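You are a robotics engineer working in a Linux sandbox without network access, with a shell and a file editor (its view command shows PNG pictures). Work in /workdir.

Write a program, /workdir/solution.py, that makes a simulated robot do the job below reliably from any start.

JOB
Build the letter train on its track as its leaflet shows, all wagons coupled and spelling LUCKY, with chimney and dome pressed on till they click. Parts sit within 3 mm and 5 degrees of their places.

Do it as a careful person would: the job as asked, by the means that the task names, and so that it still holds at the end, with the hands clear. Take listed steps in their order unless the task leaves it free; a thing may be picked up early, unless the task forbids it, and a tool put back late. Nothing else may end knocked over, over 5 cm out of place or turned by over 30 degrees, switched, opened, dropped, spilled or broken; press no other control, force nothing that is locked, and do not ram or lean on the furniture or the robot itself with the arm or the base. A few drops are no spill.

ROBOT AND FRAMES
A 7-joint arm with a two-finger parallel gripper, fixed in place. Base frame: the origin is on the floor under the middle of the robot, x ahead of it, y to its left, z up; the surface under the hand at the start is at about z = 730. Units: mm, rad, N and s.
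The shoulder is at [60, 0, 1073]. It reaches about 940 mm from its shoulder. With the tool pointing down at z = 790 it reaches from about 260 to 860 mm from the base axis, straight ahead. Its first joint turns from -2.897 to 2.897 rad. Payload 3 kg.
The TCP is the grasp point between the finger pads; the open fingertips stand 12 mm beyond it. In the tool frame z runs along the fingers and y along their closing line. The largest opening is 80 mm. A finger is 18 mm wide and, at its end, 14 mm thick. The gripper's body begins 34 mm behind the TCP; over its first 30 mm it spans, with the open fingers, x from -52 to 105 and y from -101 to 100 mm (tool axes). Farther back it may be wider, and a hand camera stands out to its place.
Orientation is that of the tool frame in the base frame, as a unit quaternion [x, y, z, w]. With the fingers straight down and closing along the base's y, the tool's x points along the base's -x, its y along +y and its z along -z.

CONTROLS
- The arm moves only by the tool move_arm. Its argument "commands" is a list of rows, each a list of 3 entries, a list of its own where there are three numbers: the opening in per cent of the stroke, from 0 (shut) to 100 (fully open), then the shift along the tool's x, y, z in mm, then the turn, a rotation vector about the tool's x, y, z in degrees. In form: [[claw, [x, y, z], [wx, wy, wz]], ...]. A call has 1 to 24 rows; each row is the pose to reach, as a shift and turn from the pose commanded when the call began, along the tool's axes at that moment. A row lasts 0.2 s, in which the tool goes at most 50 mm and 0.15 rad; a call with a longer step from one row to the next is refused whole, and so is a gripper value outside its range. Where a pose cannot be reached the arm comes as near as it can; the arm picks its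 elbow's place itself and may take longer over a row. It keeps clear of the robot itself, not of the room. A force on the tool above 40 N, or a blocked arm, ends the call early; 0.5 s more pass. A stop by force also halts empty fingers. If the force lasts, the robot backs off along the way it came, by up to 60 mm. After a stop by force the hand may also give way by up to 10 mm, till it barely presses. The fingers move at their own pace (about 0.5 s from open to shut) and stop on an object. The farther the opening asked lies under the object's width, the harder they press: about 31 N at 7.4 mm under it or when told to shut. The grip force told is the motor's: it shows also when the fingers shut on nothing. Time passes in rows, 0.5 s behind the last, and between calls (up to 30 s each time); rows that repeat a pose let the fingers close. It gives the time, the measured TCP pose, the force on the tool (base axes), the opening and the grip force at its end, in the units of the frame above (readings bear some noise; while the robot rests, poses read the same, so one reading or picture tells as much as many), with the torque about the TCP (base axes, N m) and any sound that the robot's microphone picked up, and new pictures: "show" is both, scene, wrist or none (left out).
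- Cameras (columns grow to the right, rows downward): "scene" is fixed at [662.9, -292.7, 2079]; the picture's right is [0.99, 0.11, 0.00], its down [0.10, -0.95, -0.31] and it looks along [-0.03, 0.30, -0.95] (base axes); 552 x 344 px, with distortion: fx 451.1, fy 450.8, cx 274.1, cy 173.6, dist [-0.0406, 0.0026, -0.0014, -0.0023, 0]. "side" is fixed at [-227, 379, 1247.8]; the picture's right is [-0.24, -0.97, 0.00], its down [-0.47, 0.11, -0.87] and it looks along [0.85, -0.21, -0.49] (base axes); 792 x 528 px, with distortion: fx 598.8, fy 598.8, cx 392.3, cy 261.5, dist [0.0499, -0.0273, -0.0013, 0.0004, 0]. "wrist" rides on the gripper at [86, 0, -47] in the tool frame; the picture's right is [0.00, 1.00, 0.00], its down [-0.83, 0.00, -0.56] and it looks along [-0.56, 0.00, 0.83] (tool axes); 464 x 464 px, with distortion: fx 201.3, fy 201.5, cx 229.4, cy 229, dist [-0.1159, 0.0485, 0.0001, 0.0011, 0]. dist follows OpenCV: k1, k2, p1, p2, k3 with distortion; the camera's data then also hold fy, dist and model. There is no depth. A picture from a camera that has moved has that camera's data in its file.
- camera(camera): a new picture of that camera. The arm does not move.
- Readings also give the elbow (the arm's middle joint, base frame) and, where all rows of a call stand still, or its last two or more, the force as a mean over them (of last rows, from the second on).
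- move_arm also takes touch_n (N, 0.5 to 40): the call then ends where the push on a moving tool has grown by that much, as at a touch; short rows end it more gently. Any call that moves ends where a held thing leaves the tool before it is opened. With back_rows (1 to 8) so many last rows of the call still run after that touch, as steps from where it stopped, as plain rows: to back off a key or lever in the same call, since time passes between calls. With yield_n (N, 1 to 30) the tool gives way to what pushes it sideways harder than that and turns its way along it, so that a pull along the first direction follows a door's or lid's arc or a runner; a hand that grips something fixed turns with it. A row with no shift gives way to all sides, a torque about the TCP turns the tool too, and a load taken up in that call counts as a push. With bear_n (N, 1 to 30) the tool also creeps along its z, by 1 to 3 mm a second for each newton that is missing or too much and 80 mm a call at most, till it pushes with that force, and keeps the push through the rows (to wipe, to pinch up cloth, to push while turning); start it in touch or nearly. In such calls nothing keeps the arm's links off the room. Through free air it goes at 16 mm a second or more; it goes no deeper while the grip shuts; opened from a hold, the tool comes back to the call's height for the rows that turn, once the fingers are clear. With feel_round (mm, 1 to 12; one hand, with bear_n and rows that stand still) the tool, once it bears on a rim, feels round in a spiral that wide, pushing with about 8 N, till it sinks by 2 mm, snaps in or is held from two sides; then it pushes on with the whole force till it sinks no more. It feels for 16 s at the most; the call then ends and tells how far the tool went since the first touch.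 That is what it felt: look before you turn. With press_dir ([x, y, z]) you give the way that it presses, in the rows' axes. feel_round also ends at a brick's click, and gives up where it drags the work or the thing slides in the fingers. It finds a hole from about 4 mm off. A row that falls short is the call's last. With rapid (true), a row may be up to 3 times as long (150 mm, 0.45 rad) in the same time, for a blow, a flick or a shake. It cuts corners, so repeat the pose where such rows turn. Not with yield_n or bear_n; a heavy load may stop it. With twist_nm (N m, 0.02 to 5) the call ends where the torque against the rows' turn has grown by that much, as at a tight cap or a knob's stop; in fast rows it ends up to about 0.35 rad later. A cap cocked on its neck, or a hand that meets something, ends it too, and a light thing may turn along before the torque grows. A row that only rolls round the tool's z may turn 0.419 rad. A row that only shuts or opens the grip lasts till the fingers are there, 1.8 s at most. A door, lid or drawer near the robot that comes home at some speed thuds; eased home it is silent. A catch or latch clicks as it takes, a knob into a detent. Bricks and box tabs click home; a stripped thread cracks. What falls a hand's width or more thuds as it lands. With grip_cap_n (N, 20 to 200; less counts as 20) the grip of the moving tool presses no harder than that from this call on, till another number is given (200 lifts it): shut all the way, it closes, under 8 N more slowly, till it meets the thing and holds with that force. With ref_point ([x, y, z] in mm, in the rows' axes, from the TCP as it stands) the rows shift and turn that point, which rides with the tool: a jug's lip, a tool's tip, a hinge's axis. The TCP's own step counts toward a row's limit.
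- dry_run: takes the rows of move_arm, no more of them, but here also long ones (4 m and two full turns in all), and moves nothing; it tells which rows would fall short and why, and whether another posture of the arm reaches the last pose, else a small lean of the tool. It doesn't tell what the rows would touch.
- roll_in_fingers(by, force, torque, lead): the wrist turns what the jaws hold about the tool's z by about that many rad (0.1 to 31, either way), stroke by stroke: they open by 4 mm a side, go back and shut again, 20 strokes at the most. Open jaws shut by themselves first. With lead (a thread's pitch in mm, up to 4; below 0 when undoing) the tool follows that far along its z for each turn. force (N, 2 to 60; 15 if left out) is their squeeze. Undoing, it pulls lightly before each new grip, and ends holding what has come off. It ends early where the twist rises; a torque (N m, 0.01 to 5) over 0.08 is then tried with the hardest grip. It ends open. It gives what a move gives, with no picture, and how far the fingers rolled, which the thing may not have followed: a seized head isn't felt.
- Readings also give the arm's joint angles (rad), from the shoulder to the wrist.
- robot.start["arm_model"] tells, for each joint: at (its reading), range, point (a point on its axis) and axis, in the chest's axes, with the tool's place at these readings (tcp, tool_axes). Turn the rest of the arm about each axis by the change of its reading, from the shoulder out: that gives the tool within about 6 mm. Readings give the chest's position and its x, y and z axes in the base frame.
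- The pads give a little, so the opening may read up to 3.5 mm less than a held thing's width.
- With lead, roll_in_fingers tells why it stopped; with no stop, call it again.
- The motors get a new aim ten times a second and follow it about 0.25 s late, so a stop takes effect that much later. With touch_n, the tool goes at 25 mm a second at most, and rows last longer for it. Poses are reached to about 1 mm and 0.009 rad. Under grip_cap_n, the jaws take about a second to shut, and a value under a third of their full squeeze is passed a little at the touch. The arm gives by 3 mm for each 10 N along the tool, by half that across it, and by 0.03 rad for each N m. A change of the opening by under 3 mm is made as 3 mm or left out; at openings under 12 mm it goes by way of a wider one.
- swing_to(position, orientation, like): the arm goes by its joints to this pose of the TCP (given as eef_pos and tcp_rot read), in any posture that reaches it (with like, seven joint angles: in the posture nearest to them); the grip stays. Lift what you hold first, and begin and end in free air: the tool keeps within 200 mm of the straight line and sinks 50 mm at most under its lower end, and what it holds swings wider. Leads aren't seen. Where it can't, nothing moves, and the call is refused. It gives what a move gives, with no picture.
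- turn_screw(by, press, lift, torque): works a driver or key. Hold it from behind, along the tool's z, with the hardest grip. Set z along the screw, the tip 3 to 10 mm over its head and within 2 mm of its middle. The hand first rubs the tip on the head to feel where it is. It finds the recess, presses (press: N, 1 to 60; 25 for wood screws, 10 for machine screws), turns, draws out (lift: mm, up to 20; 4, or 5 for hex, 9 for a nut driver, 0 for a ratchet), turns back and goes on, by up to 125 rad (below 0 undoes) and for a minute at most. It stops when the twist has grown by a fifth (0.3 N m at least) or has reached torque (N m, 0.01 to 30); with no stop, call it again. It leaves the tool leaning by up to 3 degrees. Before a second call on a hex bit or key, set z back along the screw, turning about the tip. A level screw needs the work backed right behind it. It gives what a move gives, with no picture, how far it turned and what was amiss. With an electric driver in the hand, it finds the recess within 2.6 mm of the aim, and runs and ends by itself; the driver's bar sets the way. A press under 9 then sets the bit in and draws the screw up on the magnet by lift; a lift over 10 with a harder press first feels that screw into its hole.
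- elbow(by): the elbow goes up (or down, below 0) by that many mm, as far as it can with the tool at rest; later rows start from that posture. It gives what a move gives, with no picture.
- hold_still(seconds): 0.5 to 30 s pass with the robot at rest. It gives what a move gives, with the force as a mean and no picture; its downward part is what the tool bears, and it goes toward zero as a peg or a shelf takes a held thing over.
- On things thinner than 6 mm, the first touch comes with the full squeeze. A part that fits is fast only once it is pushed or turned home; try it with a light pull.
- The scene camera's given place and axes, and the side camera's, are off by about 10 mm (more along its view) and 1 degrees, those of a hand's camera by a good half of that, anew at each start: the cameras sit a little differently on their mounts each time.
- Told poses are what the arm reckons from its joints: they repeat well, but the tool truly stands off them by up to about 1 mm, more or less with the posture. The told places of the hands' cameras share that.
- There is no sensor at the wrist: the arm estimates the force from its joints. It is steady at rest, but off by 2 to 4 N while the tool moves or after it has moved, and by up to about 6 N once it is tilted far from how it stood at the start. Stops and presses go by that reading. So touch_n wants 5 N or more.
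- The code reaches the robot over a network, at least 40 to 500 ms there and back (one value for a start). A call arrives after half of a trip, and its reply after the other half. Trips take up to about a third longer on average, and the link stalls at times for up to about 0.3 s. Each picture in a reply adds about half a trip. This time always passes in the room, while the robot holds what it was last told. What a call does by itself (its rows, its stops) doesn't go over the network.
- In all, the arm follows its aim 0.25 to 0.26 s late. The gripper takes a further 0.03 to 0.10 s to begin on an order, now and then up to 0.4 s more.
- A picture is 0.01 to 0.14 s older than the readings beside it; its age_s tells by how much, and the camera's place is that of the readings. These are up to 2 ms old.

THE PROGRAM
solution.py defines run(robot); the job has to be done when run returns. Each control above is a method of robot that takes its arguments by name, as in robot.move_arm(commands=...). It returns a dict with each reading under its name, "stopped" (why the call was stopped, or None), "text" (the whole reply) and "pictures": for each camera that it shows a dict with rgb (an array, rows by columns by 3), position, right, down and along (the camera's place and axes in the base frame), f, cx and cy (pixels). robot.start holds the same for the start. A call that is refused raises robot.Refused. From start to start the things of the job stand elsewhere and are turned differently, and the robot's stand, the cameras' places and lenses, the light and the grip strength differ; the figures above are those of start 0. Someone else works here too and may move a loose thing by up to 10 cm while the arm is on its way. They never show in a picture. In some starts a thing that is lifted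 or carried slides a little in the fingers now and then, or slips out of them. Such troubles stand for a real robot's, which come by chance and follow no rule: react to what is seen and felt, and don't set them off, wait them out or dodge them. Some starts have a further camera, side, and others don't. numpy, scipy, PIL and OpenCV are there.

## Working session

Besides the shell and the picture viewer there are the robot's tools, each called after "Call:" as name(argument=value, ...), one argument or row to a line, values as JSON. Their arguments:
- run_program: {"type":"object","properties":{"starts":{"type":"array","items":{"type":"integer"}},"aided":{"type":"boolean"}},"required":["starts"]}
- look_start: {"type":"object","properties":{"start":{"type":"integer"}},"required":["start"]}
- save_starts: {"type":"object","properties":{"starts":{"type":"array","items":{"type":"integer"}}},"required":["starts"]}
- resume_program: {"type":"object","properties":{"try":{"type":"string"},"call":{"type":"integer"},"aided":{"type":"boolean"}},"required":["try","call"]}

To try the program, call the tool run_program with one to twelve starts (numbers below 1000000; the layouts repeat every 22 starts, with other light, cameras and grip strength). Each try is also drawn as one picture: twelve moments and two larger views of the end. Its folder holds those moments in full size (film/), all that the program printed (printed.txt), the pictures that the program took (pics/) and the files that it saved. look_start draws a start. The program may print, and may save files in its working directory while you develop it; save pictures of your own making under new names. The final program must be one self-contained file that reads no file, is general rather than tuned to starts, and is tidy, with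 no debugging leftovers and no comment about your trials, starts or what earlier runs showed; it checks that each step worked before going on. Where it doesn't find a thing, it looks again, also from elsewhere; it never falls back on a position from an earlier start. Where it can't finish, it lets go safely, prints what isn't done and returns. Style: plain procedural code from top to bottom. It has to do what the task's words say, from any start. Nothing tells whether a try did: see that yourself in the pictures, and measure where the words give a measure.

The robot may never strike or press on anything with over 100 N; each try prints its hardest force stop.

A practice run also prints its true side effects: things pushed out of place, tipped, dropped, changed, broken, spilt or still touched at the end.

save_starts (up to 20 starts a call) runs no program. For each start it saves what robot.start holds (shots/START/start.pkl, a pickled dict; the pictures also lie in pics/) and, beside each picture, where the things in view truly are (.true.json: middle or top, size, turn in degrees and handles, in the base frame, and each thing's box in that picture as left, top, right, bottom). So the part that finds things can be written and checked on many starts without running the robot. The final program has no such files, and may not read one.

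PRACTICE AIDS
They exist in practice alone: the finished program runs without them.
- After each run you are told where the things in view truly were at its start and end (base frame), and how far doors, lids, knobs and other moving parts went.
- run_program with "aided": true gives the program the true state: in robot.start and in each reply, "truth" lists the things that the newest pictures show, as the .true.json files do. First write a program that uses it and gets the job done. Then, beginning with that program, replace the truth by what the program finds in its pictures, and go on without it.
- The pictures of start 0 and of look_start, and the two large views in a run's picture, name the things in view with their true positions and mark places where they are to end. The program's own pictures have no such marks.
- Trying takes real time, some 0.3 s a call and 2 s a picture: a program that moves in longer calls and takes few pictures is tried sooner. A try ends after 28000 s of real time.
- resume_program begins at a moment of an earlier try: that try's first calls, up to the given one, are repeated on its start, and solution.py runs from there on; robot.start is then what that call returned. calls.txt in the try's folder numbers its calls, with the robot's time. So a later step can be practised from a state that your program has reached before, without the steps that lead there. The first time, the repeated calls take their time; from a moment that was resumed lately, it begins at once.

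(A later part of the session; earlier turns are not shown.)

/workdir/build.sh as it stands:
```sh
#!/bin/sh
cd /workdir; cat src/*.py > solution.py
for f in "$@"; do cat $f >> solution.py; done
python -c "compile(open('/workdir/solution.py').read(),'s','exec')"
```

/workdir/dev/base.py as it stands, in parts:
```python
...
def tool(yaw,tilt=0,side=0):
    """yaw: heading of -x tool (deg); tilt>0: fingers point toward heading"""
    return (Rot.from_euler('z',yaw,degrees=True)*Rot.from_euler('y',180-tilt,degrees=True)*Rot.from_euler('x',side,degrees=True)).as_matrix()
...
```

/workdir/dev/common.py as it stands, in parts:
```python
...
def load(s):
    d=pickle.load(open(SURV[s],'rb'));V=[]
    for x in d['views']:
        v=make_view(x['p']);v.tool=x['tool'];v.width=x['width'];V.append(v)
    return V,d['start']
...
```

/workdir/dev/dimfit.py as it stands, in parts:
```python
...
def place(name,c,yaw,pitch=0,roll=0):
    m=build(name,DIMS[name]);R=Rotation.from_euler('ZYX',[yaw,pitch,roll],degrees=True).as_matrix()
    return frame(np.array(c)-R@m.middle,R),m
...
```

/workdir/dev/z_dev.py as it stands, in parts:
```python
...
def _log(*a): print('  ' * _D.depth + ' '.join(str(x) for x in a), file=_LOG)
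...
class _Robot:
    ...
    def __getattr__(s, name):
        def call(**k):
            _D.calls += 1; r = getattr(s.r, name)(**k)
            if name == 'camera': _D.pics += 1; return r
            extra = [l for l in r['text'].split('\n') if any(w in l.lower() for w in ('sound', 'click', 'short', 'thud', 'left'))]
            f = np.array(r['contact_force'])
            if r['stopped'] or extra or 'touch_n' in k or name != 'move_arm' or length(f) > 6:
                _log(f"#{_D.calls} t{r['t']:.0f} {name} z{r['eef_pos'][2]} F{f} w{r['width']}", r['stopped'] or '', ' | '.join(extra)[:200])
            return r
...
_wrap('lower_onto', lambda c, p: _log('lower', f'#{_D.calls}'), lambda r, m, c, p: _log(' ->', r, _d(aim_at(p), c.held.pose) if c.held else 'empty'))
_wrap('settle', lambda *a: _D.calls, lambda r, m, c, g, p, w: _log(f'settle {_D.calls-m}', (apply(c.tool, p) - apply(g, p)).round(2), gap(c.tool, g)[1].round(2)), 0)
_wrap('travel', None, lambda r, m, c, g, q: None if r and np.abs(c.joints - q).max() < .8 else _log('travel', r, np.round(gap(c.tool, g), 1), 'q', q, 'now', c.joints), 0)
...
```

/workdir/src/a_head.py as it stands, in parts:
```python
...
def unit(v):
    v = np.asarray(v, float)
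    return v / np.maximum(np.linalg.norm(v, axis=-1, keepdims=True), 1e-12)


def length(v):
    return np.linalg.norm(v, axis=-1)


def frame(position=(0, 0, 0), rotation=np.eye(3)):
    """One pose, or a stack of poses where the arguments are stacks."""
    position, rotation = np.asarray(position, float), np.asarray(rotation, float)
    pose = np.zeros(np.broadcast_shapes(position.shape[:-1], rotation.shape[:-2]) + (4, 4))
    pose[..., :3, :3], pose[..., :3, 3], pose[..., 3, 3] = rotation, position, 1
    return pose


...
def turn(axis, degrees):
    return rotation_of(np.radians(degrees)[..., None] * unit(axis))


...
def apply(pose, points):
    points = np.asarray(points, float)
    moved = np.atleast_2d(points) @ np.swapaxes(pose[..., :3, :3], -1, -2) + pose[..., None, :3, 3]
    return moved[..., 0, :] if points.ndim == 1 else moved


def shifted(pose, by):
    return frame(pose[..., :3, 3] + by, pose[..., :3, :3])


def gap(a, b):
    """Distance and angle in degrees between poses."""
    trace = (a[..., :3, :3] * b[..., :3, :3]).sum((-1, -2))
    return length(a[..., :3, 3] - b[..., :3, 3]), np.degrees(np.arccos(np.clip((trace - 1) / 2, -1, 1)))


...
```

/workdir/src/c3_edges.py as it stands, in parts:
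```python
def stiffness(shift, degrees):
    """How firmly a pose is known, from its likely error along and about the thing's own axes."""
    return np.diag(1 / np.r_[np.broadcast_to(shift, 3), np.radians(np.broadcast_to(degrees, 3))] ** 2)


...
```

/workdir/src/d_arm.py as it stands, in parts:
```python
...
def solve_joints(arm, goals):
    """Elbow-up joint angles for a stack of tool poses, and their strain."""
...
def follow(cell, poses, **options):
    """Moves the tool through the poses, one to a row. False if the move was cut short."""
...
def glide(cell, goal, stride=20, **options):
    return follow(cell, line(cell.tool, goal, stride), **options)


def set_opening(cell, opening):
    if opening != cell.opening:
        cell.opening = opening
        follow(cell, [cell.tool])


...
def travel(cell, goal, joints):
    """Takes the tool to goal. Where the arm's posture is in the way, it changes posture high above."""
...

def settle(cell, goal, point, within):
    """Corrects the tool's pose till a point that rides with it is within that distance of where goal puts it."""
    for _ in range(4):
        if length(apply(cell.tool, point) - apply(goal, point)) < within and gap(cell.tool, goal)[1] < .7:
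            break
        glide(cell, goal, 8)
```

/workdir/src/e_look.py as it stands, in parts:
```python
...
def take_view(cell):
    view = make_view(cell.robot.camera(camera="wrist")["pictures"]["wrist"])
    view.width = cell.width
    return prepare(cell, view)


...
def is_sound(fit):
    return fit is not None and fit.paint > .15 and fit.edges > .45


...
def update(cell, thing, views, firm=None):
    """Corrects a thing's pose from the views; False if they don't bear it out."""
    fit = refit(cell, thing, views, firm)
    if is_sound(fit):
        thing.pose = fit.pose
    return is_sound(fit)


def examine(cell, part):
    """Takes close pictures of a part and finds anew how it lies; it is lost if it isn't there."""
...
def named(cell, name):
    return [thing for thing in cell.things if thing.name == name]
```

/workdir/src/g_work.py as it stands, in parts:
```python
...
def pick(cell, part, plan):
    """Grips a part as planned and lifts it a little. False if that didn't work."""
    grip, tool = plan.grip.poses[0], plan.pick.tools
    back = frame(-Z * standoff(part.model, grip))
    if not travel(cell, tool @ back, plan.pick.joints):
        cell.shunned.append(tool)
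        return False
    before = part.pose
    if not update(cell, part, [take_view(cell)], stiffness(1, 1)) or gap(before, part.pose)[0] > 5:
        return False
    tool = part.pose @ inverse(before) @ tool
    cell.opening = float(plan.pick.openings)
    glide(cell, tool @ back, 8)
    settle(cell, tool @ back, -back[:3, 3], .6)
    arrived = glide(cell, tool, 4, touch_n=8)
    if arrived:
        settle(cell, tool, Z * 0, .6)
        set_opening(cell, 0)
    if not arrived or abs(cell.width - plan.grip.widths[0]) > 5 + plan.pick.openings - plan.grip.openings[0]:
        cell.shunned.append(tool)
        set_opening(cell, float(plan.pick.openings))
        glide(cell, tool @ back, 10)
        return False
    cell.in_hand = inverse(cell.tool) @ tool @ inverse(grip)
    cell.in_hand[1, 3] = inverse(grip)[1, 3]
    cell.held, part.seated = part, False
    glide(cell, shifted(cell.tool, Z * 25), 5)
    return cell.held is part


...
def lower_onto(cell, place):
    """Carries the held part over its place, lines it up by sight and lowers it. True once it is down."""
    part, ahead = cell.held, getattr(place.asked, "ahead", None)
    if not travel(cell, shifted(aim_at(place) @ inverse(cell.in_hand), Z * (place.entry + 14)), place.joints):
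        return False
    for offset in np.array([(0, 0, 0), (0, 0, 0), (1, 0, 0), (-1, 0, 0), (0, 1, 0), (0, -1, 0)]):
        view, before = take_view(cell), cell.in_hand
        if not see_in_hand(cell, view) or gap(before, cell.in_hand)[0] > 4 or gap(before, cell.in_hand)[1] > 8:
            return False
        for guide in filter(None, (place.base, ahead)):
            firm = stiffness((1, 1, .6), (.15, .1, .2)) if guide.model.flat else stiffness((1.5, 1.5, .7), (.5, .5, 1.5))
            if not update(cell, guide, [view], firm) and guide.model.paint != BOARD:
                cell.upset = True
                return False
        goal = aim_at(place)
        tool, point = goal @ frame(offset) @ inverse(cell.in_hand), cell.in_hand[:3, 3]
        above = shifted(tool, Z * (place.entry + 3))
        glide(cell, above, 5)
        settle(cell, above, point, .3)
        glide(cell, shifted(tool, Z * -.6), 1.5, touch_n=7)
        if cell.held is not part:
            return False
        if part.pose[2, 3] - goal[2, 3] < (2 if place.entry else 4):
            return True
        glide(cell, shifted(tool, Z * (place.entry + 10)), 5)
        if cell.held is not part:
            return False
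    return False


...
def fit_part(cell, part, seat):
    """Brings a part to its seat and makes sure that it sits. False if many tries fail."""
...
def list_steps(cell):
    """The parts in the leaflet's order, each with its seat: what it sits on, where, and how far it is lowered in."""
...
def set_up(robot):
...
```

```bash
cd /workdir && cat > solution.py <<'E'
import numpy as np
from scipy.spatial.transform import Rotation as R
def run(robot):
    L=open('log.txt','w',buffering=1)
    def P(*a): print(*a,file=L)
    P(robot.start['text']); P(robot.start.keys())
    for i in range(12):
        r=robot.move_arm(commands=[[0,[0,0,1],[0,0,0]]])
        P(r['eef_pos'],r['contact_force'],r['stopped'],{k:v for k,v in r.items() if 'sound' in k})
        if r['stopped'] or 'click' in r['text'] or r['contact_force'][2]>37: break
    P(r['text'])
    r=robot.move_arm(commands=[[0,[0,0,-40],[0,0,0]]]);P(r['eef_pos'],r['contact_force'])
    p=np.array(r['eef_pos'])
    def mv(tag,rows,**k):
        nonlocal p
        r=robot.move_arm(commands=[[0,list(map(float,a)),[0,0,0]] for a in rows],**k)
        q=np.array(r['eef_pos']);Rm=R.from_quat(r['tcp_rot']).as_matrix()
        P(tag,rows[-1],(Rm.T@(q-p)).round(2),r['contact_force'],r['t']);p=q
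    for i in range(4): mv('null',[(0,0,0)])
    for i in range(8): mv('tiny',[(.3,0,0)])
    for i in range(8): mv('tiny',[(0,-.3,0)])
    for i in range(6): mv('one',[((-1)**i,0,0)])
    for i in range(6): mv('long',[(0,(-1)**i,0)]*5)
    for i in range(6): mv('five',[(0,0,-5*(-1)**i)])
    for i in range(3):
        r=robot.hold_still(seconds=1);P('hold',r['eef_pos'],r['contact_force'])
E
```

```text
(no output)
```

Call:
resume_program(
  try="009_start1",
  call=717,
)

```text
start 1: the program ran to its end; ended at 1404 s after 54 calls; force stops 0; side effects: none; picture: runs/010_start1/film.png
truly, at the start (base frame, mm): display track middle [640.0, 464.0, 753.0], turned -44.0 degrees; engine chassis middle [308.0, 418.0, 758.0], turned 90.0 degrees; engine boiler middle [367.0, 560.0, 765.0], turned -45.0 degrees; engine cab middle [439.0, 487.0, 768.0], turned -45.0 degrees; cab roof middle [530.0, 349.0, 744.0], turned -16.0 degrees; train wagon middle [536.0, 221.0, 761.0], turned 93.0 degrees; red letter middle [728.0, 184.0, 768.0], turned -45.0 degrees; train wagon middle [611.0, 172.0, 761.0], turned 45.0 degrees; orange letter middle [855.0, 188.0, 761.0], turned 150.0 degrees; train wagon middle [664.0, 119.0, 761.0], turned 45.0 degrees; yellow letter middle [918.0, 43.0, 761.0], turned -177.0 degrees; train wagon middle [784.0, 123.0, 761.0], turned -131.0 degrees; green letter middle [629.0, 283.0, 768.0], turned -45.0 degrees; train wagon middle [759.0, -73.0, 748.0], turned -93.0 degrees; purple letter middle [679.0, 233.0, 768.0], turned -45.0 degrees; engine chimney middle [276.0, 608.0, 739.0], turned -172.0 degrees
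truly, at the end (base frame, mm): display track middle [640.0, 464.0, 753.0], turned -44.0 degrees; engine chassis middle [514.0, 587.0, 762.0], turned -44.0 degrees; engine boiler middle [494.0, 607.0, 794.0], turned -45.0 degrees; engine cab middle [531.0, 570.0, 797.0], turned -45.0 degrees; cab roof middle [531.0, 570.0, 830.0], turned 135.0 degrees; train wagon middle [577.0, 525.0, 762.0], turned -44.0 degrees; red letter middle [728.0, 184.0, 768.0], turned -45.0 degrees; train wagon middle [630.0, 474.0, 762.0], turned -44.0 degrees; orange letter middle [855.0, 188.0, 761.0], turned 150.0 degrees; train wagon middle [683.0, 422.0, 762.0], turned -44.0 degrees; yellow letter middle [918.0, 43.0, 761.0], turned -177.0 degrees; train wagon middle [736.0, 370.0, 762.0], turned -44.0 degrees; green letter middle [629.0, 283.0, 768.0], turned -45.0 degrees; train wagon middle [789.0, 319.0, 762.0], turned -44.0 degrees; purple letter middle [679.0, 233.0, 768.0], turned -45.0 degrees; engine chimney middle [482.0, 618.0, 829.0], turned 37.0 degrees
```

```bash
cd /workdir; cat runs/010*/log.txt | cut -c1-400
```

```text
t: 1344.4
eef_pos: [480.1, 619.4, 854.8]
tcp_rot: [0.26, 0.966, 0.002, 0.002]
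contact_force: [-2.6, -1.0, 19.4]
ft_torque: [-0.19, -0.03, -0.02]
width: 0.0
finger_force: 24.4
joint angles: [1.072, 0.888, -0.138, 1.286, 0.127, 0.97, 1.438]
elbow: [211.9, 255.0, 1209.0]
joints allow a turn about the tool's z of: [0.698, -5.585]
chest position: [-0.6, -0.5, 1073.0]
chest axes: [[1.0, 0.0, 0.0004], [0.0, 1.0, 0.0005], [-0.0004, -0.0005, 1.0]]
dict_keys(['stopped', 'text', 't', 'eef_pos', 'tcp_rot', 'contact_force', 'ft_torque', 'width', 'finger_force', 'joint angles', 'elbow', "joints allow a turn about the tool's z of", 'chest position', 'chest axes', 'pictures', 'arm_model'])
[480.2, 619.2, 854.8] [-2.9, -0.7, 20.9] None {}
[480.2, 619.3, 854.8] [-3.2, -1.0, 22.5] None {}
[480.3, 619.5, 854.8] [-3.3, -1.5, 24.1] None {}
[480.4, 619.7, 854.7] [-3.8, -1.7, 25.9] None {}
[480.4, 619.8, 854.7] [-3.6, -1.9, 25.9] None {}
[479.9, 620.5, 854.8] [-4.9, -3.6, 27.9] None {}
[480.0, 620.5, 854.8] [-5.0, -3.7, 28.5] None {}
[480.2, 620.3, 854.8] [-5.3, -3.4, 30.0] None {}
[480.0, 620.1, 854.7] [-4.5, -3.1, 30.8] None {}
[479.9, 620.9, 854.7] [-5.4, -3.9, 32.2] None {}
[479.8, 621.0, 854.7] [-5.1, -3.8, 32.0] None {}
[480.3, 620.9, 854.6] [-5.6, -4.2, 34.7] None {}
t: 1355.8
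eef_pos: [480.3, 620.9, 854.6]
tcp_rot: [0.26, 0.966, 0.005, 0.003]
contact_force: [-5.6, -4.2, 34.7]
ft_torque: [-0.27, -0.04, -0.02]
width: 0.0
finger_force: 24.4
joint angles: [1.073, 0.894, -0.136, 1.279, 0.126, 0.967, 1.44]
elbow: [211.9, 256.0, 1206.9]
joints allow a turn about the tool's z of: [0.698, -5.585]
chest position: [-0.8, -0.7, 1072.9]
chest axes: [[1.0, 0.0, 0.0007], [0.0, 1.0, 0.0008], [-0.0007, -0.0008, 1.0]]
[479.2, 616.8, 870.9] [0.3, 1.9, 0.2]
null (0, 0, 0) [ 0.05  0.09 -0.2 ] [-0.1, 0.9, -0.3] 1357.8
null (0, 0, 0) [0. 0. 0.] [-0.1, 1.0, -0.3] 1358.8
null (0, 0, 0) [0. 0. 0.] [-0.3, 1.0, -0.4] 1359.7
null (0, 0, 0) [0. 0. 0.] [-0.1, 1.2, -0.2] 1360.6
tiny (0.3, 0, 0) [ 0.55  0.95 -0.2 ] [-0.4, 0.4, -0.4] 1361.8
tiny (0.3, 0, 0) [-0.34 -0.38  0.  ] [0.5, 0.1, 0.4] 1362.9
tiny (0.3, 0, 0) [0. 0. 0.] [0.5, 0.1, 0.2] 1363.9
tiny (0.3, 0, 0) [ 1.4   0.23 -0.  ] [1.4, 0.5, 1.0] 1364.9
tiny (0.3, 0, 0) [-0.05 -0.09  0.  ] [1.3, 0.4, 1.0] 1365.8
tiny (0.3, 0, 0) [0. 0. 0.] [1.1, 0.4, 1.0] 1366.8
tiny (0.3, 0, 0) [-0.09  0.05 -0.  ] [1.2, 0.1, 1.1] 1367.8
tiny (0.3, 0, 0) [ 1.16 -0.79  0.3 ] [0.5, 0.8, 0.5] 1368.7
tiny (0, -0.3, 0) [-0.09  0.05 -0.1 ] [0.3, 0.7, 0.5] 1369.7
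tiny (0, -0.3, 0) [0. 0. 0.] [0.4, 0.6, 0.5] 1370.7
tiny (0, -0.3, 0) [0. 0. 0.] [0.4, 0.6, 0.4] 1371.7
tiny (0, -0.3, 0) [0. 0. 0.] [0.3, 0.6, 0.5] 1372.6
tiny (0, -0.3, 0) [ 0.   -1.39  0.  ] [-0.4, 1.8, -0.6] 1373.6
tiny (0, -0.3, 0) [0. 0. 0.] [-0.3, 1.9, -0.6] 1374.5
tiny (0, -0.3, 0) [-0.09  0.05 -0.1 ] [-0.1, 2.1, -0.3] 1375.5
tiny (0, -0.3, 0) [ 0.09 -0.05  0.  ] [-0.2, 1.9, -0.5] 1376.4
one (1, 0, 0) [ 0.63 -0.71  0.1 ] [-0.4, 1.5, -0.1] 1377.3
one (-1, 0, 0) [-0.54  0.66  0.2 ] [-0.7, 1.0, -0.5] 1378.3
one (1, 0, 0) [ 0.73 -0.54 -0.4 ] [0.5, 1.0, -1.1] 1379.3
one (-1, 0, 0) [-0.58  0.8   0.3 ] [0.0, 0.3, -0.7] 1380.3
one (1, 0, 0) [ 0.8  -0.81 -0.1 ] [0.1, 0.4, -0.5] 1381.2
one (-1, 0, 0) [-0.97  0.33  0.3 ] [-0.1, 0.8, 0.1] 1382.2
long (0, 1, 0) [ 0.05  0.09 -0.1 ] [0.2, 0.7, 0.1] 1383.9
long (0, -1, 0) [0. 0. 0.] [0.1, 0.6, -0.1] 1385.8
long (0, 1, 0) [0. 0. 0.] [0.1, 0.9, 0.1] 1387.5
long (0, -1, 0) [0. 0. 0.] [0.1, 0.7, -0.2] 1389.2
long (0, 1, 0) [0. 0. 0.] [0.1, 0.7, 0.1] 1391.0
long (0, -1, 0) [0. 0. 0.] [0.3, 0.6, -0.1] 1392.8
five (0, 0, -5) [-0.08  0.26 -5.2 ] [-0.2, 0.6, -0.6] 1393.8
five (0, 0, 5) [-0.26 -0.65  5.4 ] [-0.4, 0.3, 0.8] 1394.8
five (0, 0, -5) [ 0.11  0.39 -5.6 ] [0.5, 1.1, 0.0] 1395.8
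five (0, 0, 5) [ 0.08 -0.26  5.2 ] [0.7, 0.7, -0.8] 1396.8
five (0, 0, -5) [-0.08  0.26 -5.2 ] [-0.3, 1.0, -1.1] 1397.8
five (0, 0, 5) [ 0.26 -0.14  5.4 ] [0.1, 1.6, -0.2] 1398.7
hold [476.1, 616.8, 871.2] [0.0, 1.5, -0.2]
hold [476.1, 616.8, 871.2] [0.0, 1.4, -0.2]
hold [476.1, 616.8, 871.2] [0.0, 1.3, -0.2]
```

```bash
cd /workdir && grep -n "pic19[0-9]\|pic20[0-3]" runs/009_start1/log.txt | cut -c1-130 | tail -22; python dev/pv.py 009_start1 194 195 197 198 -z; python -c "
import json,glob
print(open(glob.glob('/workdir/shots/1/pics/*scene.true.json')[0]).read()[:1500])"
```

```text
681:      refit chimney pic190x1 m66 p0.98 s0.60 e0.81 [0.16 0.28 0.19] [-0.1  0.1  0.1]
682:      refit chimney pic190x1 m65 p0.98 s0.60 e0.77 [0.21 0.3  0.21] [-0.   0.1  0.7]
684:    refit boiler pic190x1 m181 p0.54 s0.31 e0.64 [0.1  0.35 0.  ] [-0.3  0.  -0.1]
688:    refit chimney pic191x1 m63 p0.98 s0.59 e0.77 [ 0.03 -0.13 -0.06] [-0.   0.1 -0. ]
689:    refit chimney pic191x1 m63 p0.98 s0.59 e0.77 [ 0.06 -0.14 -0.05] [-0.1  0.  -0. ]
693:      refit chimney pic192x1 m59 p0.96 s0.61 e0.68 [-0.27  0.21 -0.11] [0.3 0.4 0. ]
694:      refit chimney pic192x1 m59 p0.96 s0.61 e0.69 [-0.49  0.22 -0.17] [0.4 0.9 0.1]
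696:    refit boiler pic192x1 m182 p0.72 s0.39 e0.58 [ 0.46  0.22 -0.32] [-0.  -0.1 -0.4]
699:      refit chimney pic193x1 m60 p0.96 s0.60 e0.73 [-0.27 -0.37 -0.28] [ 0.1  0.4 -0. ]
700:      refit chimney pic193x1 m61 p0.96 s0.60 e0.73 [-0.48 -0.36 -0.34] [ 0.2  0.8 -0.8]
702:    refit boiler pic193x1 m165 p0.64 s0.35 e0.58 [-0.37 -0.04 -0.01] [-0.1  0.3 -0. ]
705:      refit chimney pic194x1 m60 p0.96 s0.61 e0.70 [-0.03  0.2  -0.21] [-0.1  0.   0. ]
706:      refit chimney pic194x1 m60 p0.96 s0.61 e0.70 [-0.06  0.19 -0.22] [-0.1  0.   0.2]
708:    refit boiler pic194x1 m156 p0.65 s0.35 e0.56 [ 0.1  -0.28  0.09] [-0.1 -0.3  0.2]
730:    refit boiler pic196x2 m99 p0.95 s0.09 e0.59 [ 0.73  0.62 -0.26] [-0.3 -0.1 -0.1]
731:    refit chimney pic196x2 m32 p-0.32 s0.22 e0.63 [ 0.4  -0.37 -2.86] [-0.5  0.6  0.9]
734:    refit chimney pic199x3 m27 p0.23 s0.28 e0.53 [ 0.17 -0.21 -2.49] [-0.7  0.5  3.9]
738:    refit chimney pic200x1 m49 p-0.30 s0.39 e0.77 [-0.12 -0.33 -0.41] [ 1.1  0.4 -0. ]
741:    refit chimney pic203x3 m58 p0.60 s0.46 e0.66 [ 0.07 -0.28 -0.51] [ 0.3  0.4 -1.8]
{"time_s": 0.0, "things": [{"name": "display track", "centre": [640.0, 464.0, 753.0], "size": [544.0, 90.0, 46.0], "yaw": -44.0, "tilt": 0, "foot_top_z": [730.0, 776.0], "box": [283, 71, 394, 199]}, {"name": "engine chassis", "centre": [308.0, 418.0, 758.0], "size": [115.0, 46.0, 28.0], "yaw": 90.0, "tilt": 19, "foot_top_z": [725.0, 791.0], "box": [236, 110, 253, 143]}, {"name": "engine boiler", "centre": [367.0, 560.0, 765.0], "size": [63.0, 34.0, 56.0], "yaw": -45.0, "tilt": 0, "foot_top_z": [737.0, 793.0], "box": [260, 84, 277, 102]}, {"name": "engine cab", "centre": [439.0, 487.0, 768.0], "size": [36.0, 38.0, 62.0], "yaw": -45.0, "tilt": 0, "foot_top_z": [737.0, 799.0], "box": [277, 103, 291, 122]},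 {"name": "cab roof", "centre": [530.0, 349.0, 744.0], "size": [42.0, 48.0, 21.0], "yaw": -16.0, "tilt": 23, "foot_top_z": [723.0, 765.0], "box": [294, 147, 310, 164]}, {"name": "train wagon", "centre": [536.0, 221.0, 761.0], "size": [86.0, 46.0, 28.0], "yaw": 93.0, "tilt": 0, "foot_top_z": [747.0, 775.0], "box": [290, 177, 306, 201]}, {"name": "red letter", "centre": [728.0, 184.0, 768.0], "size": [46.0, 18.0, 63.0], "yaw": -45.0, "tilt": 0, "foot_top_z": [737.0, 800.0], "box": [345, 204, 358, 217]}, {"name": "train wagon", "centre": [611.0, 172.0, 761.0], "size": [86.0, 46.0, 28.0], "yaw": 45.0, "tilt": 0, "foot_top_z": [747.0, 775.0], "box": [307, 198, 328, 217]}, {"name": "orange letter", "centre": [855.0, 188.0, 761.0], "size": [46.0, 18.0, 63.0], "yaw": 150.0, "tilt": 0, 
```

View /tmp/v.png

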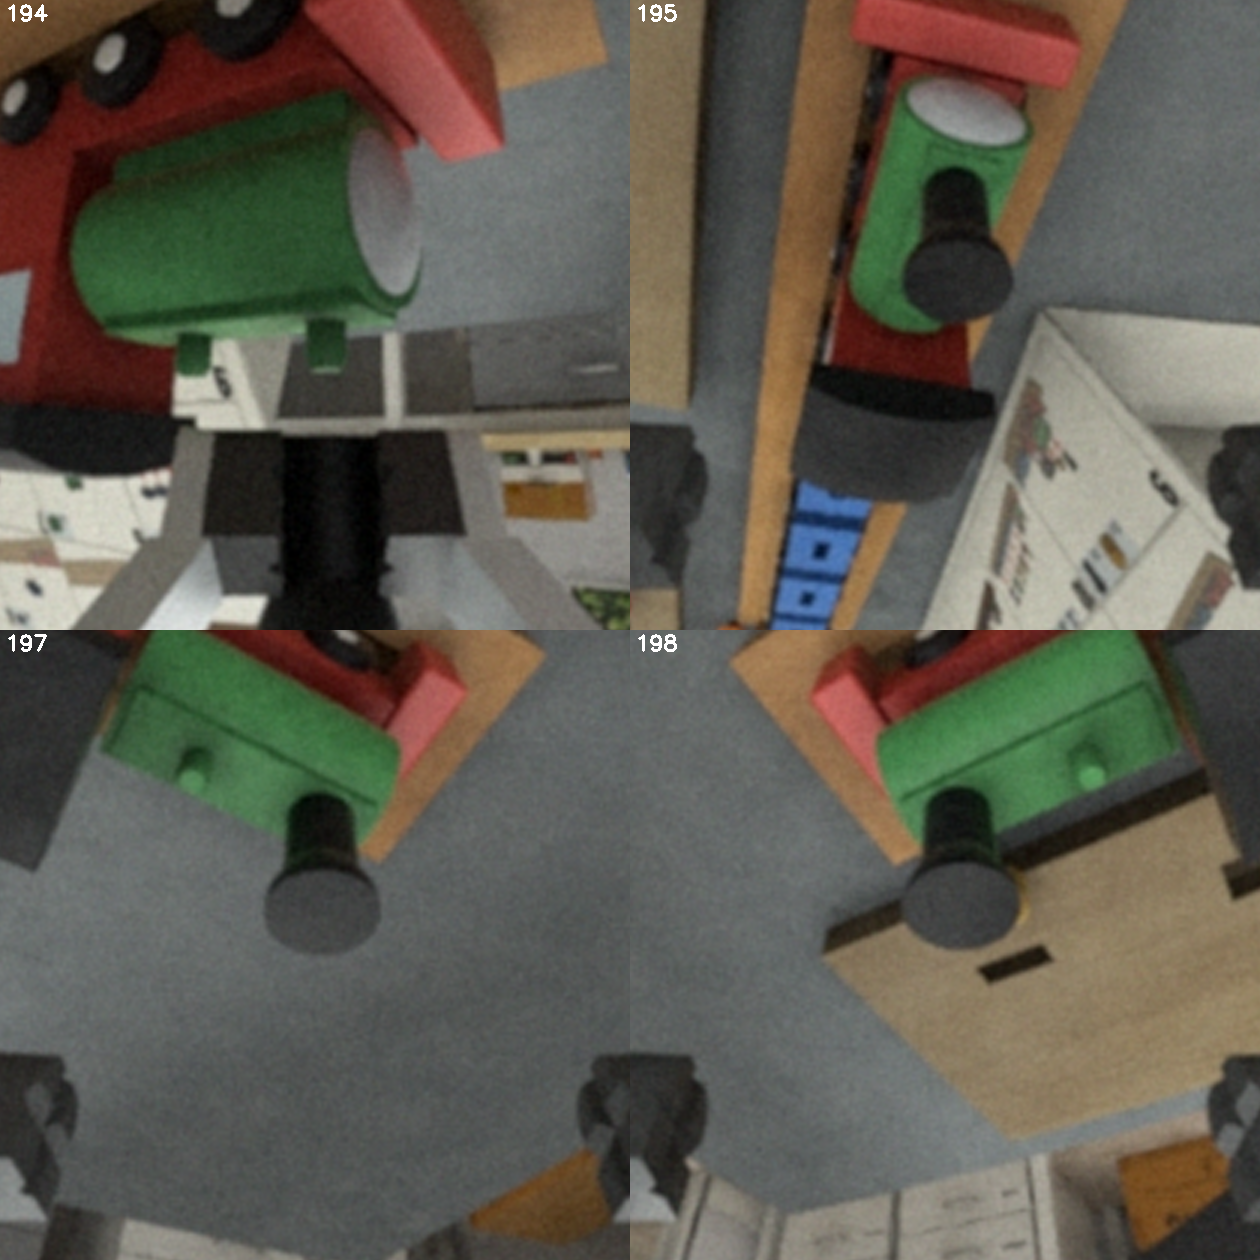

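```bash
cd /workdir && cat > solution.py <<'E'
import numpy as np
from scipy.spatial.transform import Rotation as R
STD=('t:','eef_pos','tcp_rot','contact_force','ft_torque','width','finger_force','joint','elbow','chest')
def run(robot):
    L=open('log.txt','w',buffering=1)
    def P(*a): print(*a,file=L)
    r=robot.start
    def mv(tag,o,d,n=1,**k):
        nonlocal r
        Rm=R.from_quat(r['tcp_rot']).as_matrix();d=Rm.T@np.array(d,float)
        r=robot.move_arm(commands=[[o,(d*(i+1)/n).tolist(),[0,0,0]] for i in range(n)],**k)
        P(tag,r['eef_pos'],r['contact_force'],r['width'],[l for l in r['text'].split('\n') if not l.startswith(STD)])
    def to(o,p,n=3): mv('to',o,np.array(p)-r['eef_pos'],n)
    mv('up',0,(0,0,35),2); to(40,(481.3,618.4,870)); to(40,(481.3,618.4,828.5),8); to(40,(481.3,618.4,828.5),1)
    mv('shut',0,(0,0,0))
    for i in range(10): mv('pull',0,(0,0,1.5))
    for i in range(30):
        mv('push',0,(0,0,-1.5))
        if r['contact_force'][2]>33: break
    for i in range(30):
        mv('back',0,(0,0,4))
        if r['contact_force'][2]<-6 or r['eef_pos'][2]>831: break
E
```

```text
(no output)
```

Call:
resume_program(
  try="009_start1",
  call=717,
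)

```text
start 1: the program ran to its end; ended at 1392 s after 47 calls; force stops 0; side effects: train chimney is still touched; picture: runs/011_start1/film.png
truly, at the start (base frame, mm): display track middle [640.0, 464.0, 753.0], turned -44.0 degrees; engine chassis middle [308.0, 418.0, 758.0], turned 90.0 degrees; engine boiler middle [367.0, 560.0, 765.0], turned -45.0 degrees; engine cab middle [439.0, 487.0, 768.0], turned -45.0 degrees; cab roof middle [530.0, 349.0, 744.0], turned -16.0 degrees; train wagon middle [536.0, 221.0, 761.0], turned 93.0 degrees; red letter middle [728.0, 184.0, 768.0], turned -45.0 degrees; train wagon middle [611.0, 172.0, 761.0], turned 45.0 degrees; orange letter middle [855.0, 188.0, 761.0], turned 150.0 degrees; train wagon middle [664.0, 119.0, 761.0], turned 45.0 degrees; yellow letter middle [918.0, 43.0, 761.0], turned -177.0 degrees; train wagon middle [784.0, 123.0, 761.0], turned -131.0 degrees; green letter middle [629.0, 283.0, 768.0], turned -45.0 degrees; train wagon middle [759.0, -73.0, 748.0], turned -93.0 degrees; purple letter middle [679.0, 233.0, 768.0], turned -45.0 degrees; engine chimney middle [276.0, 608.0, 739.0], turned -172.0 degrees
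truly, at the end (base frame, mm): display track middle [640.0, 464.0, 753.0], turned -44.0 degrees; engine chassis middle [513.0, 585.0, 762.0], turned -44.0 degrees; engine boiler middle [493.0, 605.0, 801.0], turned -44.0 degrees; engine cab middle [531.0, 569.0, 797.0], turned -44.0 degrees; cab roof middle [531.0, 569.0, 830.0], turned 135.0 degrees; train wagon middle [577.0, 524.0, 762.0], turned -43.0 degrees; red letter middle [728.0, 184.0, 768.0], turned -45.0 degrees; train wagon middle [630.0, 474.0, 762.0], turned -44.0 degrees; orange letter middle [855.0, 188.0, 761.0], turned 150.0 degrees; train wagon middle [683.0, 422.0, 762.0], turned -44.0 degrees; yellow letter middle [918.0, 43.0, 761.0], turned -177.0 degrees; train wagon middle [736.0, 370.0, 762.0], turned -44.0 degrees; green letter middle [629.0, 283.0, 768.0], turned -45.0 degrees; train wagon middle [789.0, 319.0, 762.0], turned -44.0 degrees; purple letter middle [679.0, 233.0, 768.0], turned -45.0 degrees; engine chimney middle [482.0, 618.0, 835.0], turned 36.0 degrees
```

```bash
cd /workdir; cat runs/011*/log.txt | cut -c1-200
```

```text
up [479.3, 617.4, 877.5] [-0.1, 0.3, 0.2] 0.0 []
to [481.6, 618.7, 870.4] [-1.0, 0.3, 0.6] 32.1 []
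to [481.1, 618.6, 828.6] [-0.6, 0.0, 1.1] 32.1 []
to [480.9, 618.6, 828.8] [-0.5, 0.0, 1.2] 32.1 []
shut [480.9, 618.6, 828.7] [-0.7, -0.3, 1.2] 15.9 ['mean force: [-0.69, -0.16, 1.2]']
pull [481.3, 618.4, 829.7] [0.4, 0.7, 0.6] 15.9 []
pull [481.1, 618.5, 831.7] [0.4, 0.7, -1.1] 15.7 []
pull [481.0, 618.7, 832.5] [0.3, 0.7, -0.8] 15.7 []
pull [480.8, 618.5, 834.4] [0.4, 0.7, -0.4] 15.7 []
pull [481.0, 618.5, 836.1] [0.3, 0.4, -0.9] 15.7 []
pull [481.0, 618.3, 837.0] [0.5, 0.3, -1.8] 15.7 []
pull [480.9, 618.3, 839.3] [-0.8, 0.9, -0.8] 15.7 []
pull [481.7, 618.4, 840.3] [0.4, 0.4, -1.5] 15.7 []
pull [481.2, 618.2, 841.6] [-0.3, -0.2, -1.1] 15.7 []
pull [481.0, 618.1, 843.7] [-0.7, 1.3, -1.8] 15.7 []
push [481.2, 618.0, 842.0] [-0.4, 1.6, -0.5] 15.7 []
push [481.2, 618.3, 840.5] [-0.1, 1.2, 0.0] 15.7 []
push [481.1, 618.2, 839.1] [-0.9, 1.0, 0.3] 15.7 []
push [481.0, 618.1, 837.6] [0.3, 0.4, -0.1] 15.7 []
push [481.0, 618.1, 836.1] [0.7, 0.0, 0.6] 15.7 []
push [481.1, 618.3, 835.0] [1.0, 0.5, -0.5] 15.7 []
push [481.1, 618.2, 833.4] [-0.1, 0.6, 0.2] 15.4 []
push [481.2, 618.2, 831.7] [0.7, 1.4, -0.2] 15.4 []
push [481.1, 618.3, 830.0] [0.1, 0.9, 0.7] 15.4 []
push [481.1, 618.4, 828.5] [0.2, -0.2, 0.1] 15.4 []
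push [481.1, 618.5, 828.2] [-0.1, 0.2, 2.0] 15.4 []
push [481.1, 618.6, 828.1] [-0.4, -0.7, 4.5] 15.4 []
push [481.2, 618.8, 828.0] [-0.4, -0.9, 7.4] 15.4 []
push [481.3, 618.9, 827.9] [-1.1, -0.4, 8.8] 15.4 []
push [481.6, 619.3, 827.8] [-2.4, -0.3, 11.4] 15.4 []
push [481.7, 619.4, 827.2] [-2.2, -0.6, 12.5] 15.1 []
push [481.9, 619.7, 827.2] [-3.7, -2.0, 15.1] 15.1 []
push [481.7, 619.7, 827.1] [-3.0, -2.3, 18.0] 15.1 []
push [481.8, 620.1, 827.1] [-3.3, -1.4, 19.1] 15.1 []
push [481.7, 620.1, 827.1] [-4.0, -2.4, 22.5] 15.1 []
push [481.8, 620.2, 827.0] [-4.2, -2.9, 24.0] 15.1 []
push [481.8, 620.5, 826.9] [-4.8, -3.2, 25.6] 15.1 []
push [482.0, 621.2, 827.0] [-6.2, -3.8, 28.8] 14.9 []
push [482.1, 621.2, 826.9] [-6.7, -3.6, 30.4] 14.9 []
push [482.2, 621.5, 826.9] [-7.6, -4.5, 33.5] 14.9 []
back [482.3, 621.4, 827.0] [-6.1, -2.6, 26.9] 14.9 []
back [482.3, 621.0, 827.1] [-4.1, 0.1, 20.6] 14.9 []
back [482.6, 620.4, 827.2] [-2.3, 2.2, 13.6] 14.9 []
back [482.7, 619.9, 827.4] [-0.6, 3.0, 7.2] 14.9 []
back [482.5, 618.8, 827.6] [0.5, 3.3, 1.2] 14.9 []
back [481.7, 618.0, 829.2] [-0.9, 0.9, -1.4] 14.9 []
back [481.7, 618.1, 833.7] [-0.1, 0.2, -0.7] 14.9 []
```

```bash
cd /workdir
python - <<'E'
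import re
p='/workdir/src/d_arm.py';s=open(p).read()
i=s.index('def settle(')
s=s[:i]+'''def settle(cell, goal, point, within, away=Z):
    """Brings a point that rides with the tool to within that distance of where goal puts it.

    The joints stick a little, so each correction comes in by the same small loop.
    """
    aside = unit(np.cross(Z, goal[:3, 3] - cell.arm.shoulder))
    loop = [shifted(goal, by * away + out * aside) for by, out in ((9, 2), (9, 2), (7, 0), (3.5, 0), (0, 0))]
    for _ in range(5):
        follow(cell, loop)
        if length(np.cross(apply(cell.tool, point) - apply(goal, point), away)) < within and gap(cell.tool, goal)[1] < .8:
            break


'''
open(p,'w').write(s)
p='/workdir/src/e_look.py';s=open(p).read()
s=s.replace("return fit is not None and fit.paint > .15 and fit.edges > .45","return fit is not None and fit.edges > .45 and (fit.paint > .15 or fit.shown < .15 or fit.edges > .6)")
open(p,'w').write(s)
p='/workdir/src/g_work.py';s=open(p).read()
s=s.replace('''    glide(cell, tool @ back, 8)
    settle(cell, tool @ back, -back[:3, 3], .6)
    arrived = glide(cell, tool, 4, touch_n=8)
    if arrived:
        settle(cell, tool, Z * 0, .6)
        set_opening(cell, 0)''','''    settle(cell, tool @ back, -back[:3, 3], .5, -tool[:3, 2])
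    arrived = glide(cell, tool, 4, touch_n=8)
    if arrived:
        set_opening(cell, 0)''')
s=s.replace('''        above = shifted(tool, Z * (place.entry + 3))
        glide(cell, above, 5)
        settle(cell, above, point, .3)''','''        settle(cell, shifted(tool, Z * (place.entry + 3)), point, .3)''')
s=s.replace("18.5","17.9")
open(p,'w').write(s)
p='/workdir/dev/z_dev.py';s=open(p).read()
s=s.replace("extra = [l for l in r['text'].split('\\n') if any(w in l.lower() for w in ('sound', 'click', 'short', 'thud', 'left'))]","extra = [l for l in r['text'].split('\\n') if l and not l.startswith(('t:','eef_pos','tcp_rot','contact_force','ft_torque','width','finger_force','joint','elbow','chest','mean force','stopped'))] + [k for k in r if k not in s.start and k != 'mean force']")
s=s.replace("r['stopped'] or '',","(r['stopped'] or '')[:60],")
s=s.replace("lambda r, m, c, g, p, w: _log(f'settle","lambda r, m, c, g, p, w, *a: _log(f'settle")
s+='''
def _restore(robot, folder, call):
    st = _pickle.load(open(folder + '/cell.pkl', 'rb')); sh = [x for x in _pickle.load(open(folder + '/shots.pkl', 'rb')) if x['call'] <= call + 1][-1]
    if 'wrist' not in robot.start['pictures']: robot.start['pictures'] = robot.camera(camera='wrist')['pictures']
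    cell = set_up(robot); cell.mount, cell.white, cell.bench = sh['mount'], st['white'], st['bench']; cell.opening = 80
    for t, (n, p) in zip(cell.things, sh['things']): t.pose = p
    return cell
'''
open(p,'w').write(s)
E
cat > dev/x1.py <<'E'
def _run(robot):
    cell = _restore(robot, '/workdir/runs/009_start0', 357)
    steps = {p.name: (p, s) for p, s in list_steps(cell)}
    for name in ('chimney', 'dome'):
        part = named(cell, name)[0]
        examine(cell, part)
        for k, (yaw, dx, pitch, cap) in enumerate([(0,0,0,200),(11,0,0,200),(22,0,0,200),(33,0,0,200),(44,0,0,200),(55,0,0,200),(0,0,0,20),(11,0,0,20),(22,0,0,20),(33,0,0,20),(0,0,15,200),(11,0,15,200),(22,0,15,200),(33,0,15,200)]):
            h = 13.5 if name == 'chimney' else 14
            base = frame(part.pose[:3, 3] + Z * h, turn(Z, 135 + yaw) @ turn(Y, 180 + pitch)) @ frame((dx, 0, 0)) if not pitch else frame(part.pose[:3, 3] + Z * 14.5, turn(Z, 135 + yaw) @ turn(Y, 180 + pitch))
            cell.opening = 34
            travel(cell, shifted(base, Z * 36), solve_joints(cell.arm, base[None])[0][0]); settle(cell, shifted(base, Z * 36), 0 * Z, .3)
            glide(cell, base, 4, touch_n=8); _log('at', (cell.tool[:3, 3] - base[:3, 3]).round(2))
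            cell.opening = 0; follow(cell, [cell.tool] * 6, grip_cap_n=cap); w = cell.width
            glide(cell, shifted(base, Z * 8), 3); glide(cell, shifted(base, Z * .3), 2)
            set_opening(cell, 34); glide(cell, shifted(base, Z * 40), 8); set_opening(cell, 80)
            ok = update(cell, part, [take_view(cell)], stiffness(2, 1))
            _log('TRY', name, yaw, dx, pitch, cap, 'width', w, 'free' if ok else 'STUCK')
            if not ok:
                set_opening(cell, 0); glide(cell, shifted(base, Z * 1), 4, touch_n=6); set_opening(cell, 34); glide(cell, shifted(base, Z * 40), 8); set_opening(cell, 80)
                ok = update(cell, part, [take_view(cell)], stiffness(2, 1)); _log('again', ok)
                if not ok: return
    for name in ('dome', 'chimney'):
        fit_part(cell, *steps[name])
E
./build.sh dev/z_dev.py dev/x1.py
```

```text
(no output)
```

Call:
resume_program(
  try="009_start0",
  call=356,
)

```text
start 0: the program ran to its end; ended at 806 s after 25 calls; force stops 0; side effects: train chimney is still touched; picture: runs/012_start0/film.png
truly, at the start (base frame, mm): display track middle [670.0, 273.0, 753.0], turned -45.0 degrees; engine chassis middle [236.0, 323.0, 755.0], turned 170.0 degrees; engine boiler middle [357.0, 422.0, 765.0], turned -45.0 degrees; engine cab middle [429.0, 349.0, 768.0], turned -45.0 degrees; cab roof middle [492.0, 286.0, 749.0], turned -45.0 degrees; train wagon middle [535.0, 65.0, 761.0], turned 20.0 degrees; red letter middle [720.0, 27.0, 768.0], turned -42.0 degrees; train wagon middle [603.0, 10.0, 761.0], turned 48.0 degrees; orange letter middle [943.0, -62.0, 761.0], turned 32.0 degrees; train wagon middle [658.0, -40.0, 761.0], turned 48.0 degrees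; yellow letter middle [895.0, -2.0, 761.0], turned 4.0 degrees; train wagon middle [714.0, -91.0, 761.0], turned 48.0 degrees; green letter middle [616.0, 122.0, 768.0], turned -42.0 degrees; train wagon middle [767.0, -171.0, 761.0], turned 31.0 degrees; purple letter middle [668.0, 74.0, 768.0], turned -42.0 degrees; engine chimney middle [272.0, 415.0, 756.0], turned 165.0 degrees
truly, at the end (base frame, mm): display track middle [670.0, 273.0, 753.0], turned -45.0 degrees; engine chassis middle [545.0, 395.0, 762.0], turned -45.0 degrees; engine boiler middle [526.0, 415.0, 794.0], turned -45.0 degrees; engine cab middle [562.0, 378.0, 797.0], turned -45.0 degrees; cab roof middle [562.0, 378.0, 830.0], turned -45.0 degrees; train wagon middle [609.0, 333.0, 762.0], turned -45.0 degrees; red letter middle [720.0, 27.0, 768.0], turned -42.0 degrees; train wagon middle [661.0, 281.0, 762.0], turned -45.0 degrees; orange letter middle [943.0, -62.0, 761.0], turned 32.0 degrees; train wagon middle [714.0, 230.0, 762.0], turned -44.0 degrees; yellow letter middle [895.0, -2.0, 761.0], turned 4.0 degrees; train wagon middle [767.0, 178.0, 762.0], turned -44.0 degrees; green letter middle [616.0, 122.0, 768.0], turned -42.0 degrees; train wagon middle [819.0, 127.0, 762.0], turned -44.0 degrees; purple letter middle [668.0, 74.0, 768.0], turned -42.0 degrees; engine chimney middle [318.0, 422.0, 802.0], turned 122.0 degrees
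```

```bash
cd /workdir; grep -v "refit\|move_arm.*F\[.*w3[34]" runs/012*/log.txt | cut -c1-160 | head -150
```

```text
examine chimney #1
 -> True [295.5 398.7 761.5] up [ 0. -0.  1.] [-0.27 -0.22 -0.83] [ -0.1  -0.3 118.9]
settle 3 [-0.07 -0.17  0.56] 0.31
at [-0.37  0.13 -0.14]
TRY chimney 0 0 0 200 width 14.8 STUCK
#21 t801 move_arm z761.6 F[ 0.6 -0.4  0.8] w14.6  
again False
END t805 real 657 cpu 3
```

```bash
cd /workdir && cat > dev/x1.py <<'E'
def _run(robot):
    cell = _restore(robot, '/workdir/runs/009_start0', 357)
    steps = {p.name: (p, s) for p, s in list_steps(cell)}
    rng = np.random.default_rng(0)
    for name, cases in (('chimney', [(0,30,200,15)]*3+[(0,15,200,14.5)]*5+[(0,8,200,14)]*3+[(5.5,0,200,13.5)]*3+[(3,0,200,13.5)]*3), ('dome', [(0,30,200,15)]*3+[(0,15,200,14.5)]*4+[(0,0,20,14)]*4+[(0,0,200,14)]*4), ('chimney', [(0,0,20,13.5)]*6)):
        part = named(cell, name)[0]
        examine(cell, part)
        for k, (dx, pitch, cap, h) in enumerate(cases):
            yaw = rng.uniform(-30, 30)
            base = frame(part.pose[:3, 3] + Z * (h + (pitch > 0) * 1.5), turn(Z, 135 + yaw) @ turn(Y, 180 + pitch)) @ frame((dx - pitch * .05, 0, 0))
            cell.opening = 34
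            travel(cell, shifted(base, Z * 36), solve_joints(cell.arm, base[None])[0][0]); settle(cell, shifted(base, Z * 36), 0 * Z, .5)
            glide(cell, base, 4, touch_n=8)
            cell.opening = 0; follow(cell, [cell.tool] * 6, grip_cap_n=cap); w = cell.width; ff = cell.reply['finger_force']
            glide(cell, shifted(base, Z * 8), 3); glide(cell, shifted(base, Z * .3), 2)
            set_opening(cell, 34); glide(cell, shifted(base, Z * 40), 8); set_opening(cell, 80)
            ok = update(cell, part, [take_view(cell)], stiffness(2, 1))
            _log('TRY', name, round(yaw), dx, pitch, cap, 'width', w, ff, 'free' if ok else 'STUCK')
            if not ok:
                if not examine(cell, part): return
E
./build.sh dev/z_dev.py dev/x1.py
```

```text
(no output)
```

Call:
resume_program(
  try="009_start0",
  call=356,
)

```text
start 0: the program ran to its end; ended at 1517 s after 427 calls; force stops 0; side effects: none; picture: runs/013_start0/film.png
truly, at the start (base frame, mm): display track middle [670.0, 273.0, 753.0], turned -45.0 degrees; engine chassis middle [236.0, 323.0, 755.0], turned 170.0 degrees; engine boiler middle [357.0, 422.0, 765.0], turned -45.0 degrees; engine cab middle [429.0, 349.0, 768.0], turned -45.0 degrees; cab roof middle [492.0, 286.0, 749.0], turned -45.0 degrees; train wagon middle [535.0, 65.0, 761.0], turned 20.0 degrees; red letter middle [720.0, 27.0, 768.0], turned -42.0 degrees; train wagon middle [603.0, 10.0, 761.0], turned 48.0 degrees; orange letter middle [943.0, -62.0, 761.0], turned 32.0 degrees; train wagon middle [658.0, -40.0, 761.0], turned 48.0 degrees; yellow letter middle [895.0, -2.0, 761.0], turned 4.0 degrees; train wagon middle [714.0, -91.0, 761.0], turned 48.0 degrees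; green letter middle [616.0, 122.0, 768.0], turned -42.0 degrees; train wagon middle [767.0, -171.0, 761.0], turned 31.0 degrees; purple letter middle [668.0, 74.0, 768.0], turned -42.0 degrees; engine chimney middle [272.0, 415.0, 756.0], turned 165.0 degrees
truly, at the end (base frame, mm): display track middle [670.0, 273.0, 753.0], turned -45.0 degrees; engine chassis middle [545.0, 395.0, 762.0], turned -45.0 degrees; engine boiler middle [526.0, 415.0, 794.0], turned -45.0 degrees; engine cab middle [562.0, 378.0, 797.0], turned -45.0 degrees; cab roof middle [562.0, 378.0, 830.0], turned -45.0 degrees; train wagon middle [609.0, 333.0, 762.0], turned -45.0 degrees; red letter middle [720.0, 27.0, 768.0], turned -42.0 degrees; train wagon middle [661.0, 281.0, 762.0], turned -45.0 degrees; orange letter middle [943.0, -62.0, 761.0], turned 32.0 degrees; train wagon middle [714.0, 230.0, 762.0], turned -44.0 degrees; yellow letter middle [895.0, -2.0, 761.0], turned 4.0 degrees; train wagon middle [767.0, 178.0, 762.0], turned -44.0 degrees; green letter middle [616.0, 122.0, 768.0], turned -42.0 degrees; train wagon middle [819.0, 127.0, 762.0], turned -44.0 degrees; purple letter middle [668.0, 74.0, 768.0], turned -42.0 degrees; engine chimney middle [299.0, 398.0, 761.0], turned 125.0 degrees
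```

```bash
cd /workdir; grep  "TRY\|->\|END" runs/013*/log.txt | cut -c1-100 | head -150; grep settle runs/013*/log.txt | awk '{print $2}' | sort | uniq -c
```

```text
 -> True [295.5 398.7 761.5] up [0. 0. 1.] [-0.31 -0.21 -0.87] [ -0.   -0.1 120.1]
TRY chimney 8 0 30 200 width 15.1 30.9 free
TRY chimney -14 0 30 200 width 19.0 31.3 free
TRY chimney -28 0 30 200 width 14.8 31.5 free
TRY chimney -29 0 15 200 width 18.2 30.6 free
TRY chimney 19 0 15 200 width 18.2 31.2 free
TRY chimney 25 0 15 200 width 17.7 31.2 free
TRY chimney 6 0 15 200 width 18.2 31.0 free
TRY chimney 14 0 15 200 width 17.9 30.8 free
TRY chimney 3 0 8 200 width 17.7 31.1 free
TRY chimney 26 0 8 200 width 17.4 30.9 free
TRY chimney 19 0 8 200 width 16.6 31.1 free
TRY chimney -30 5.5 0 200 width 15.1 31.1 free
TRY chimney 21 5.5 0 200 width 15.1 31.0 free
TRY chimney -28 5.5 0 200 width 15.3 31.3 free
TRY chimney 14 3 0 200 width 15.3 31.0 free
TRY chimney -19 3 0 200 width 15.3 31.1 free
TRY chimney 22 3 0 200 width 15.1 31.4 free
 -> True [318.3 263.2 756.5] up [ 0.01 -0.01  1.  ] [ 0.14 -0.32  0.39] [-2.6 -0.  94.3]
TRY dome 2 0 30 200 width 15.6 30.9 free
TRY dome -12 0 30 200 width 16.1 31.5 free
TRY dome -5 0 30 200 width 15.9 30.8 free
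TRY dome -28 0 15 200 width 16.1 31.3 free
TRY dome -23 0 15 200 width 16.1 31.3 free
TRY dome 10 0 15 200 width 16.1 31.2 free
TRY dome 9 0 15 200 width 16.1 31.0 free
TRY dome 7 0 0 20 width 16.1 18.0 free
TRY dome -7 0 0 20 width 16.1 18.7 free
TRY dome 30 0 0 20 width 16.4 17.8 free
TRY dome 29 0 0 20 width 16.4 17.7 free
TRY dome 11 0 0 200 width 16.1 30.8 free
TRY dome 9 0 0 200 width 15.9 31.1 free
TRY dome 11 0 0 200 width 16.1 30.9 free
TRY dome -7 0 0 200 width 15.9 30.7 free
 -> True [301.1 400.  761.5] up [-0.  0.  1.] [ 0.03 -0.48 -0.19] [  0.4  -0.8 144.1]
TRY chimney -22 0 0 20 width 14.8 18.9 free
TRY chimney 13 0 0 20 width 15.6 19.8 free
TRY chimney 2 0 0 20 width 15.1 19.2 free
TRY chimney -11 0 0 20 width 15.1 19.0 free
TRY chimney -1 0 0 20 width 15.6 19.8 free
TRY chimney 23 0 0 20 width 14.8 18.5 free
END t1516 real 640 cpu 10
     24 1
      8 2
      3 3
      3 5
```

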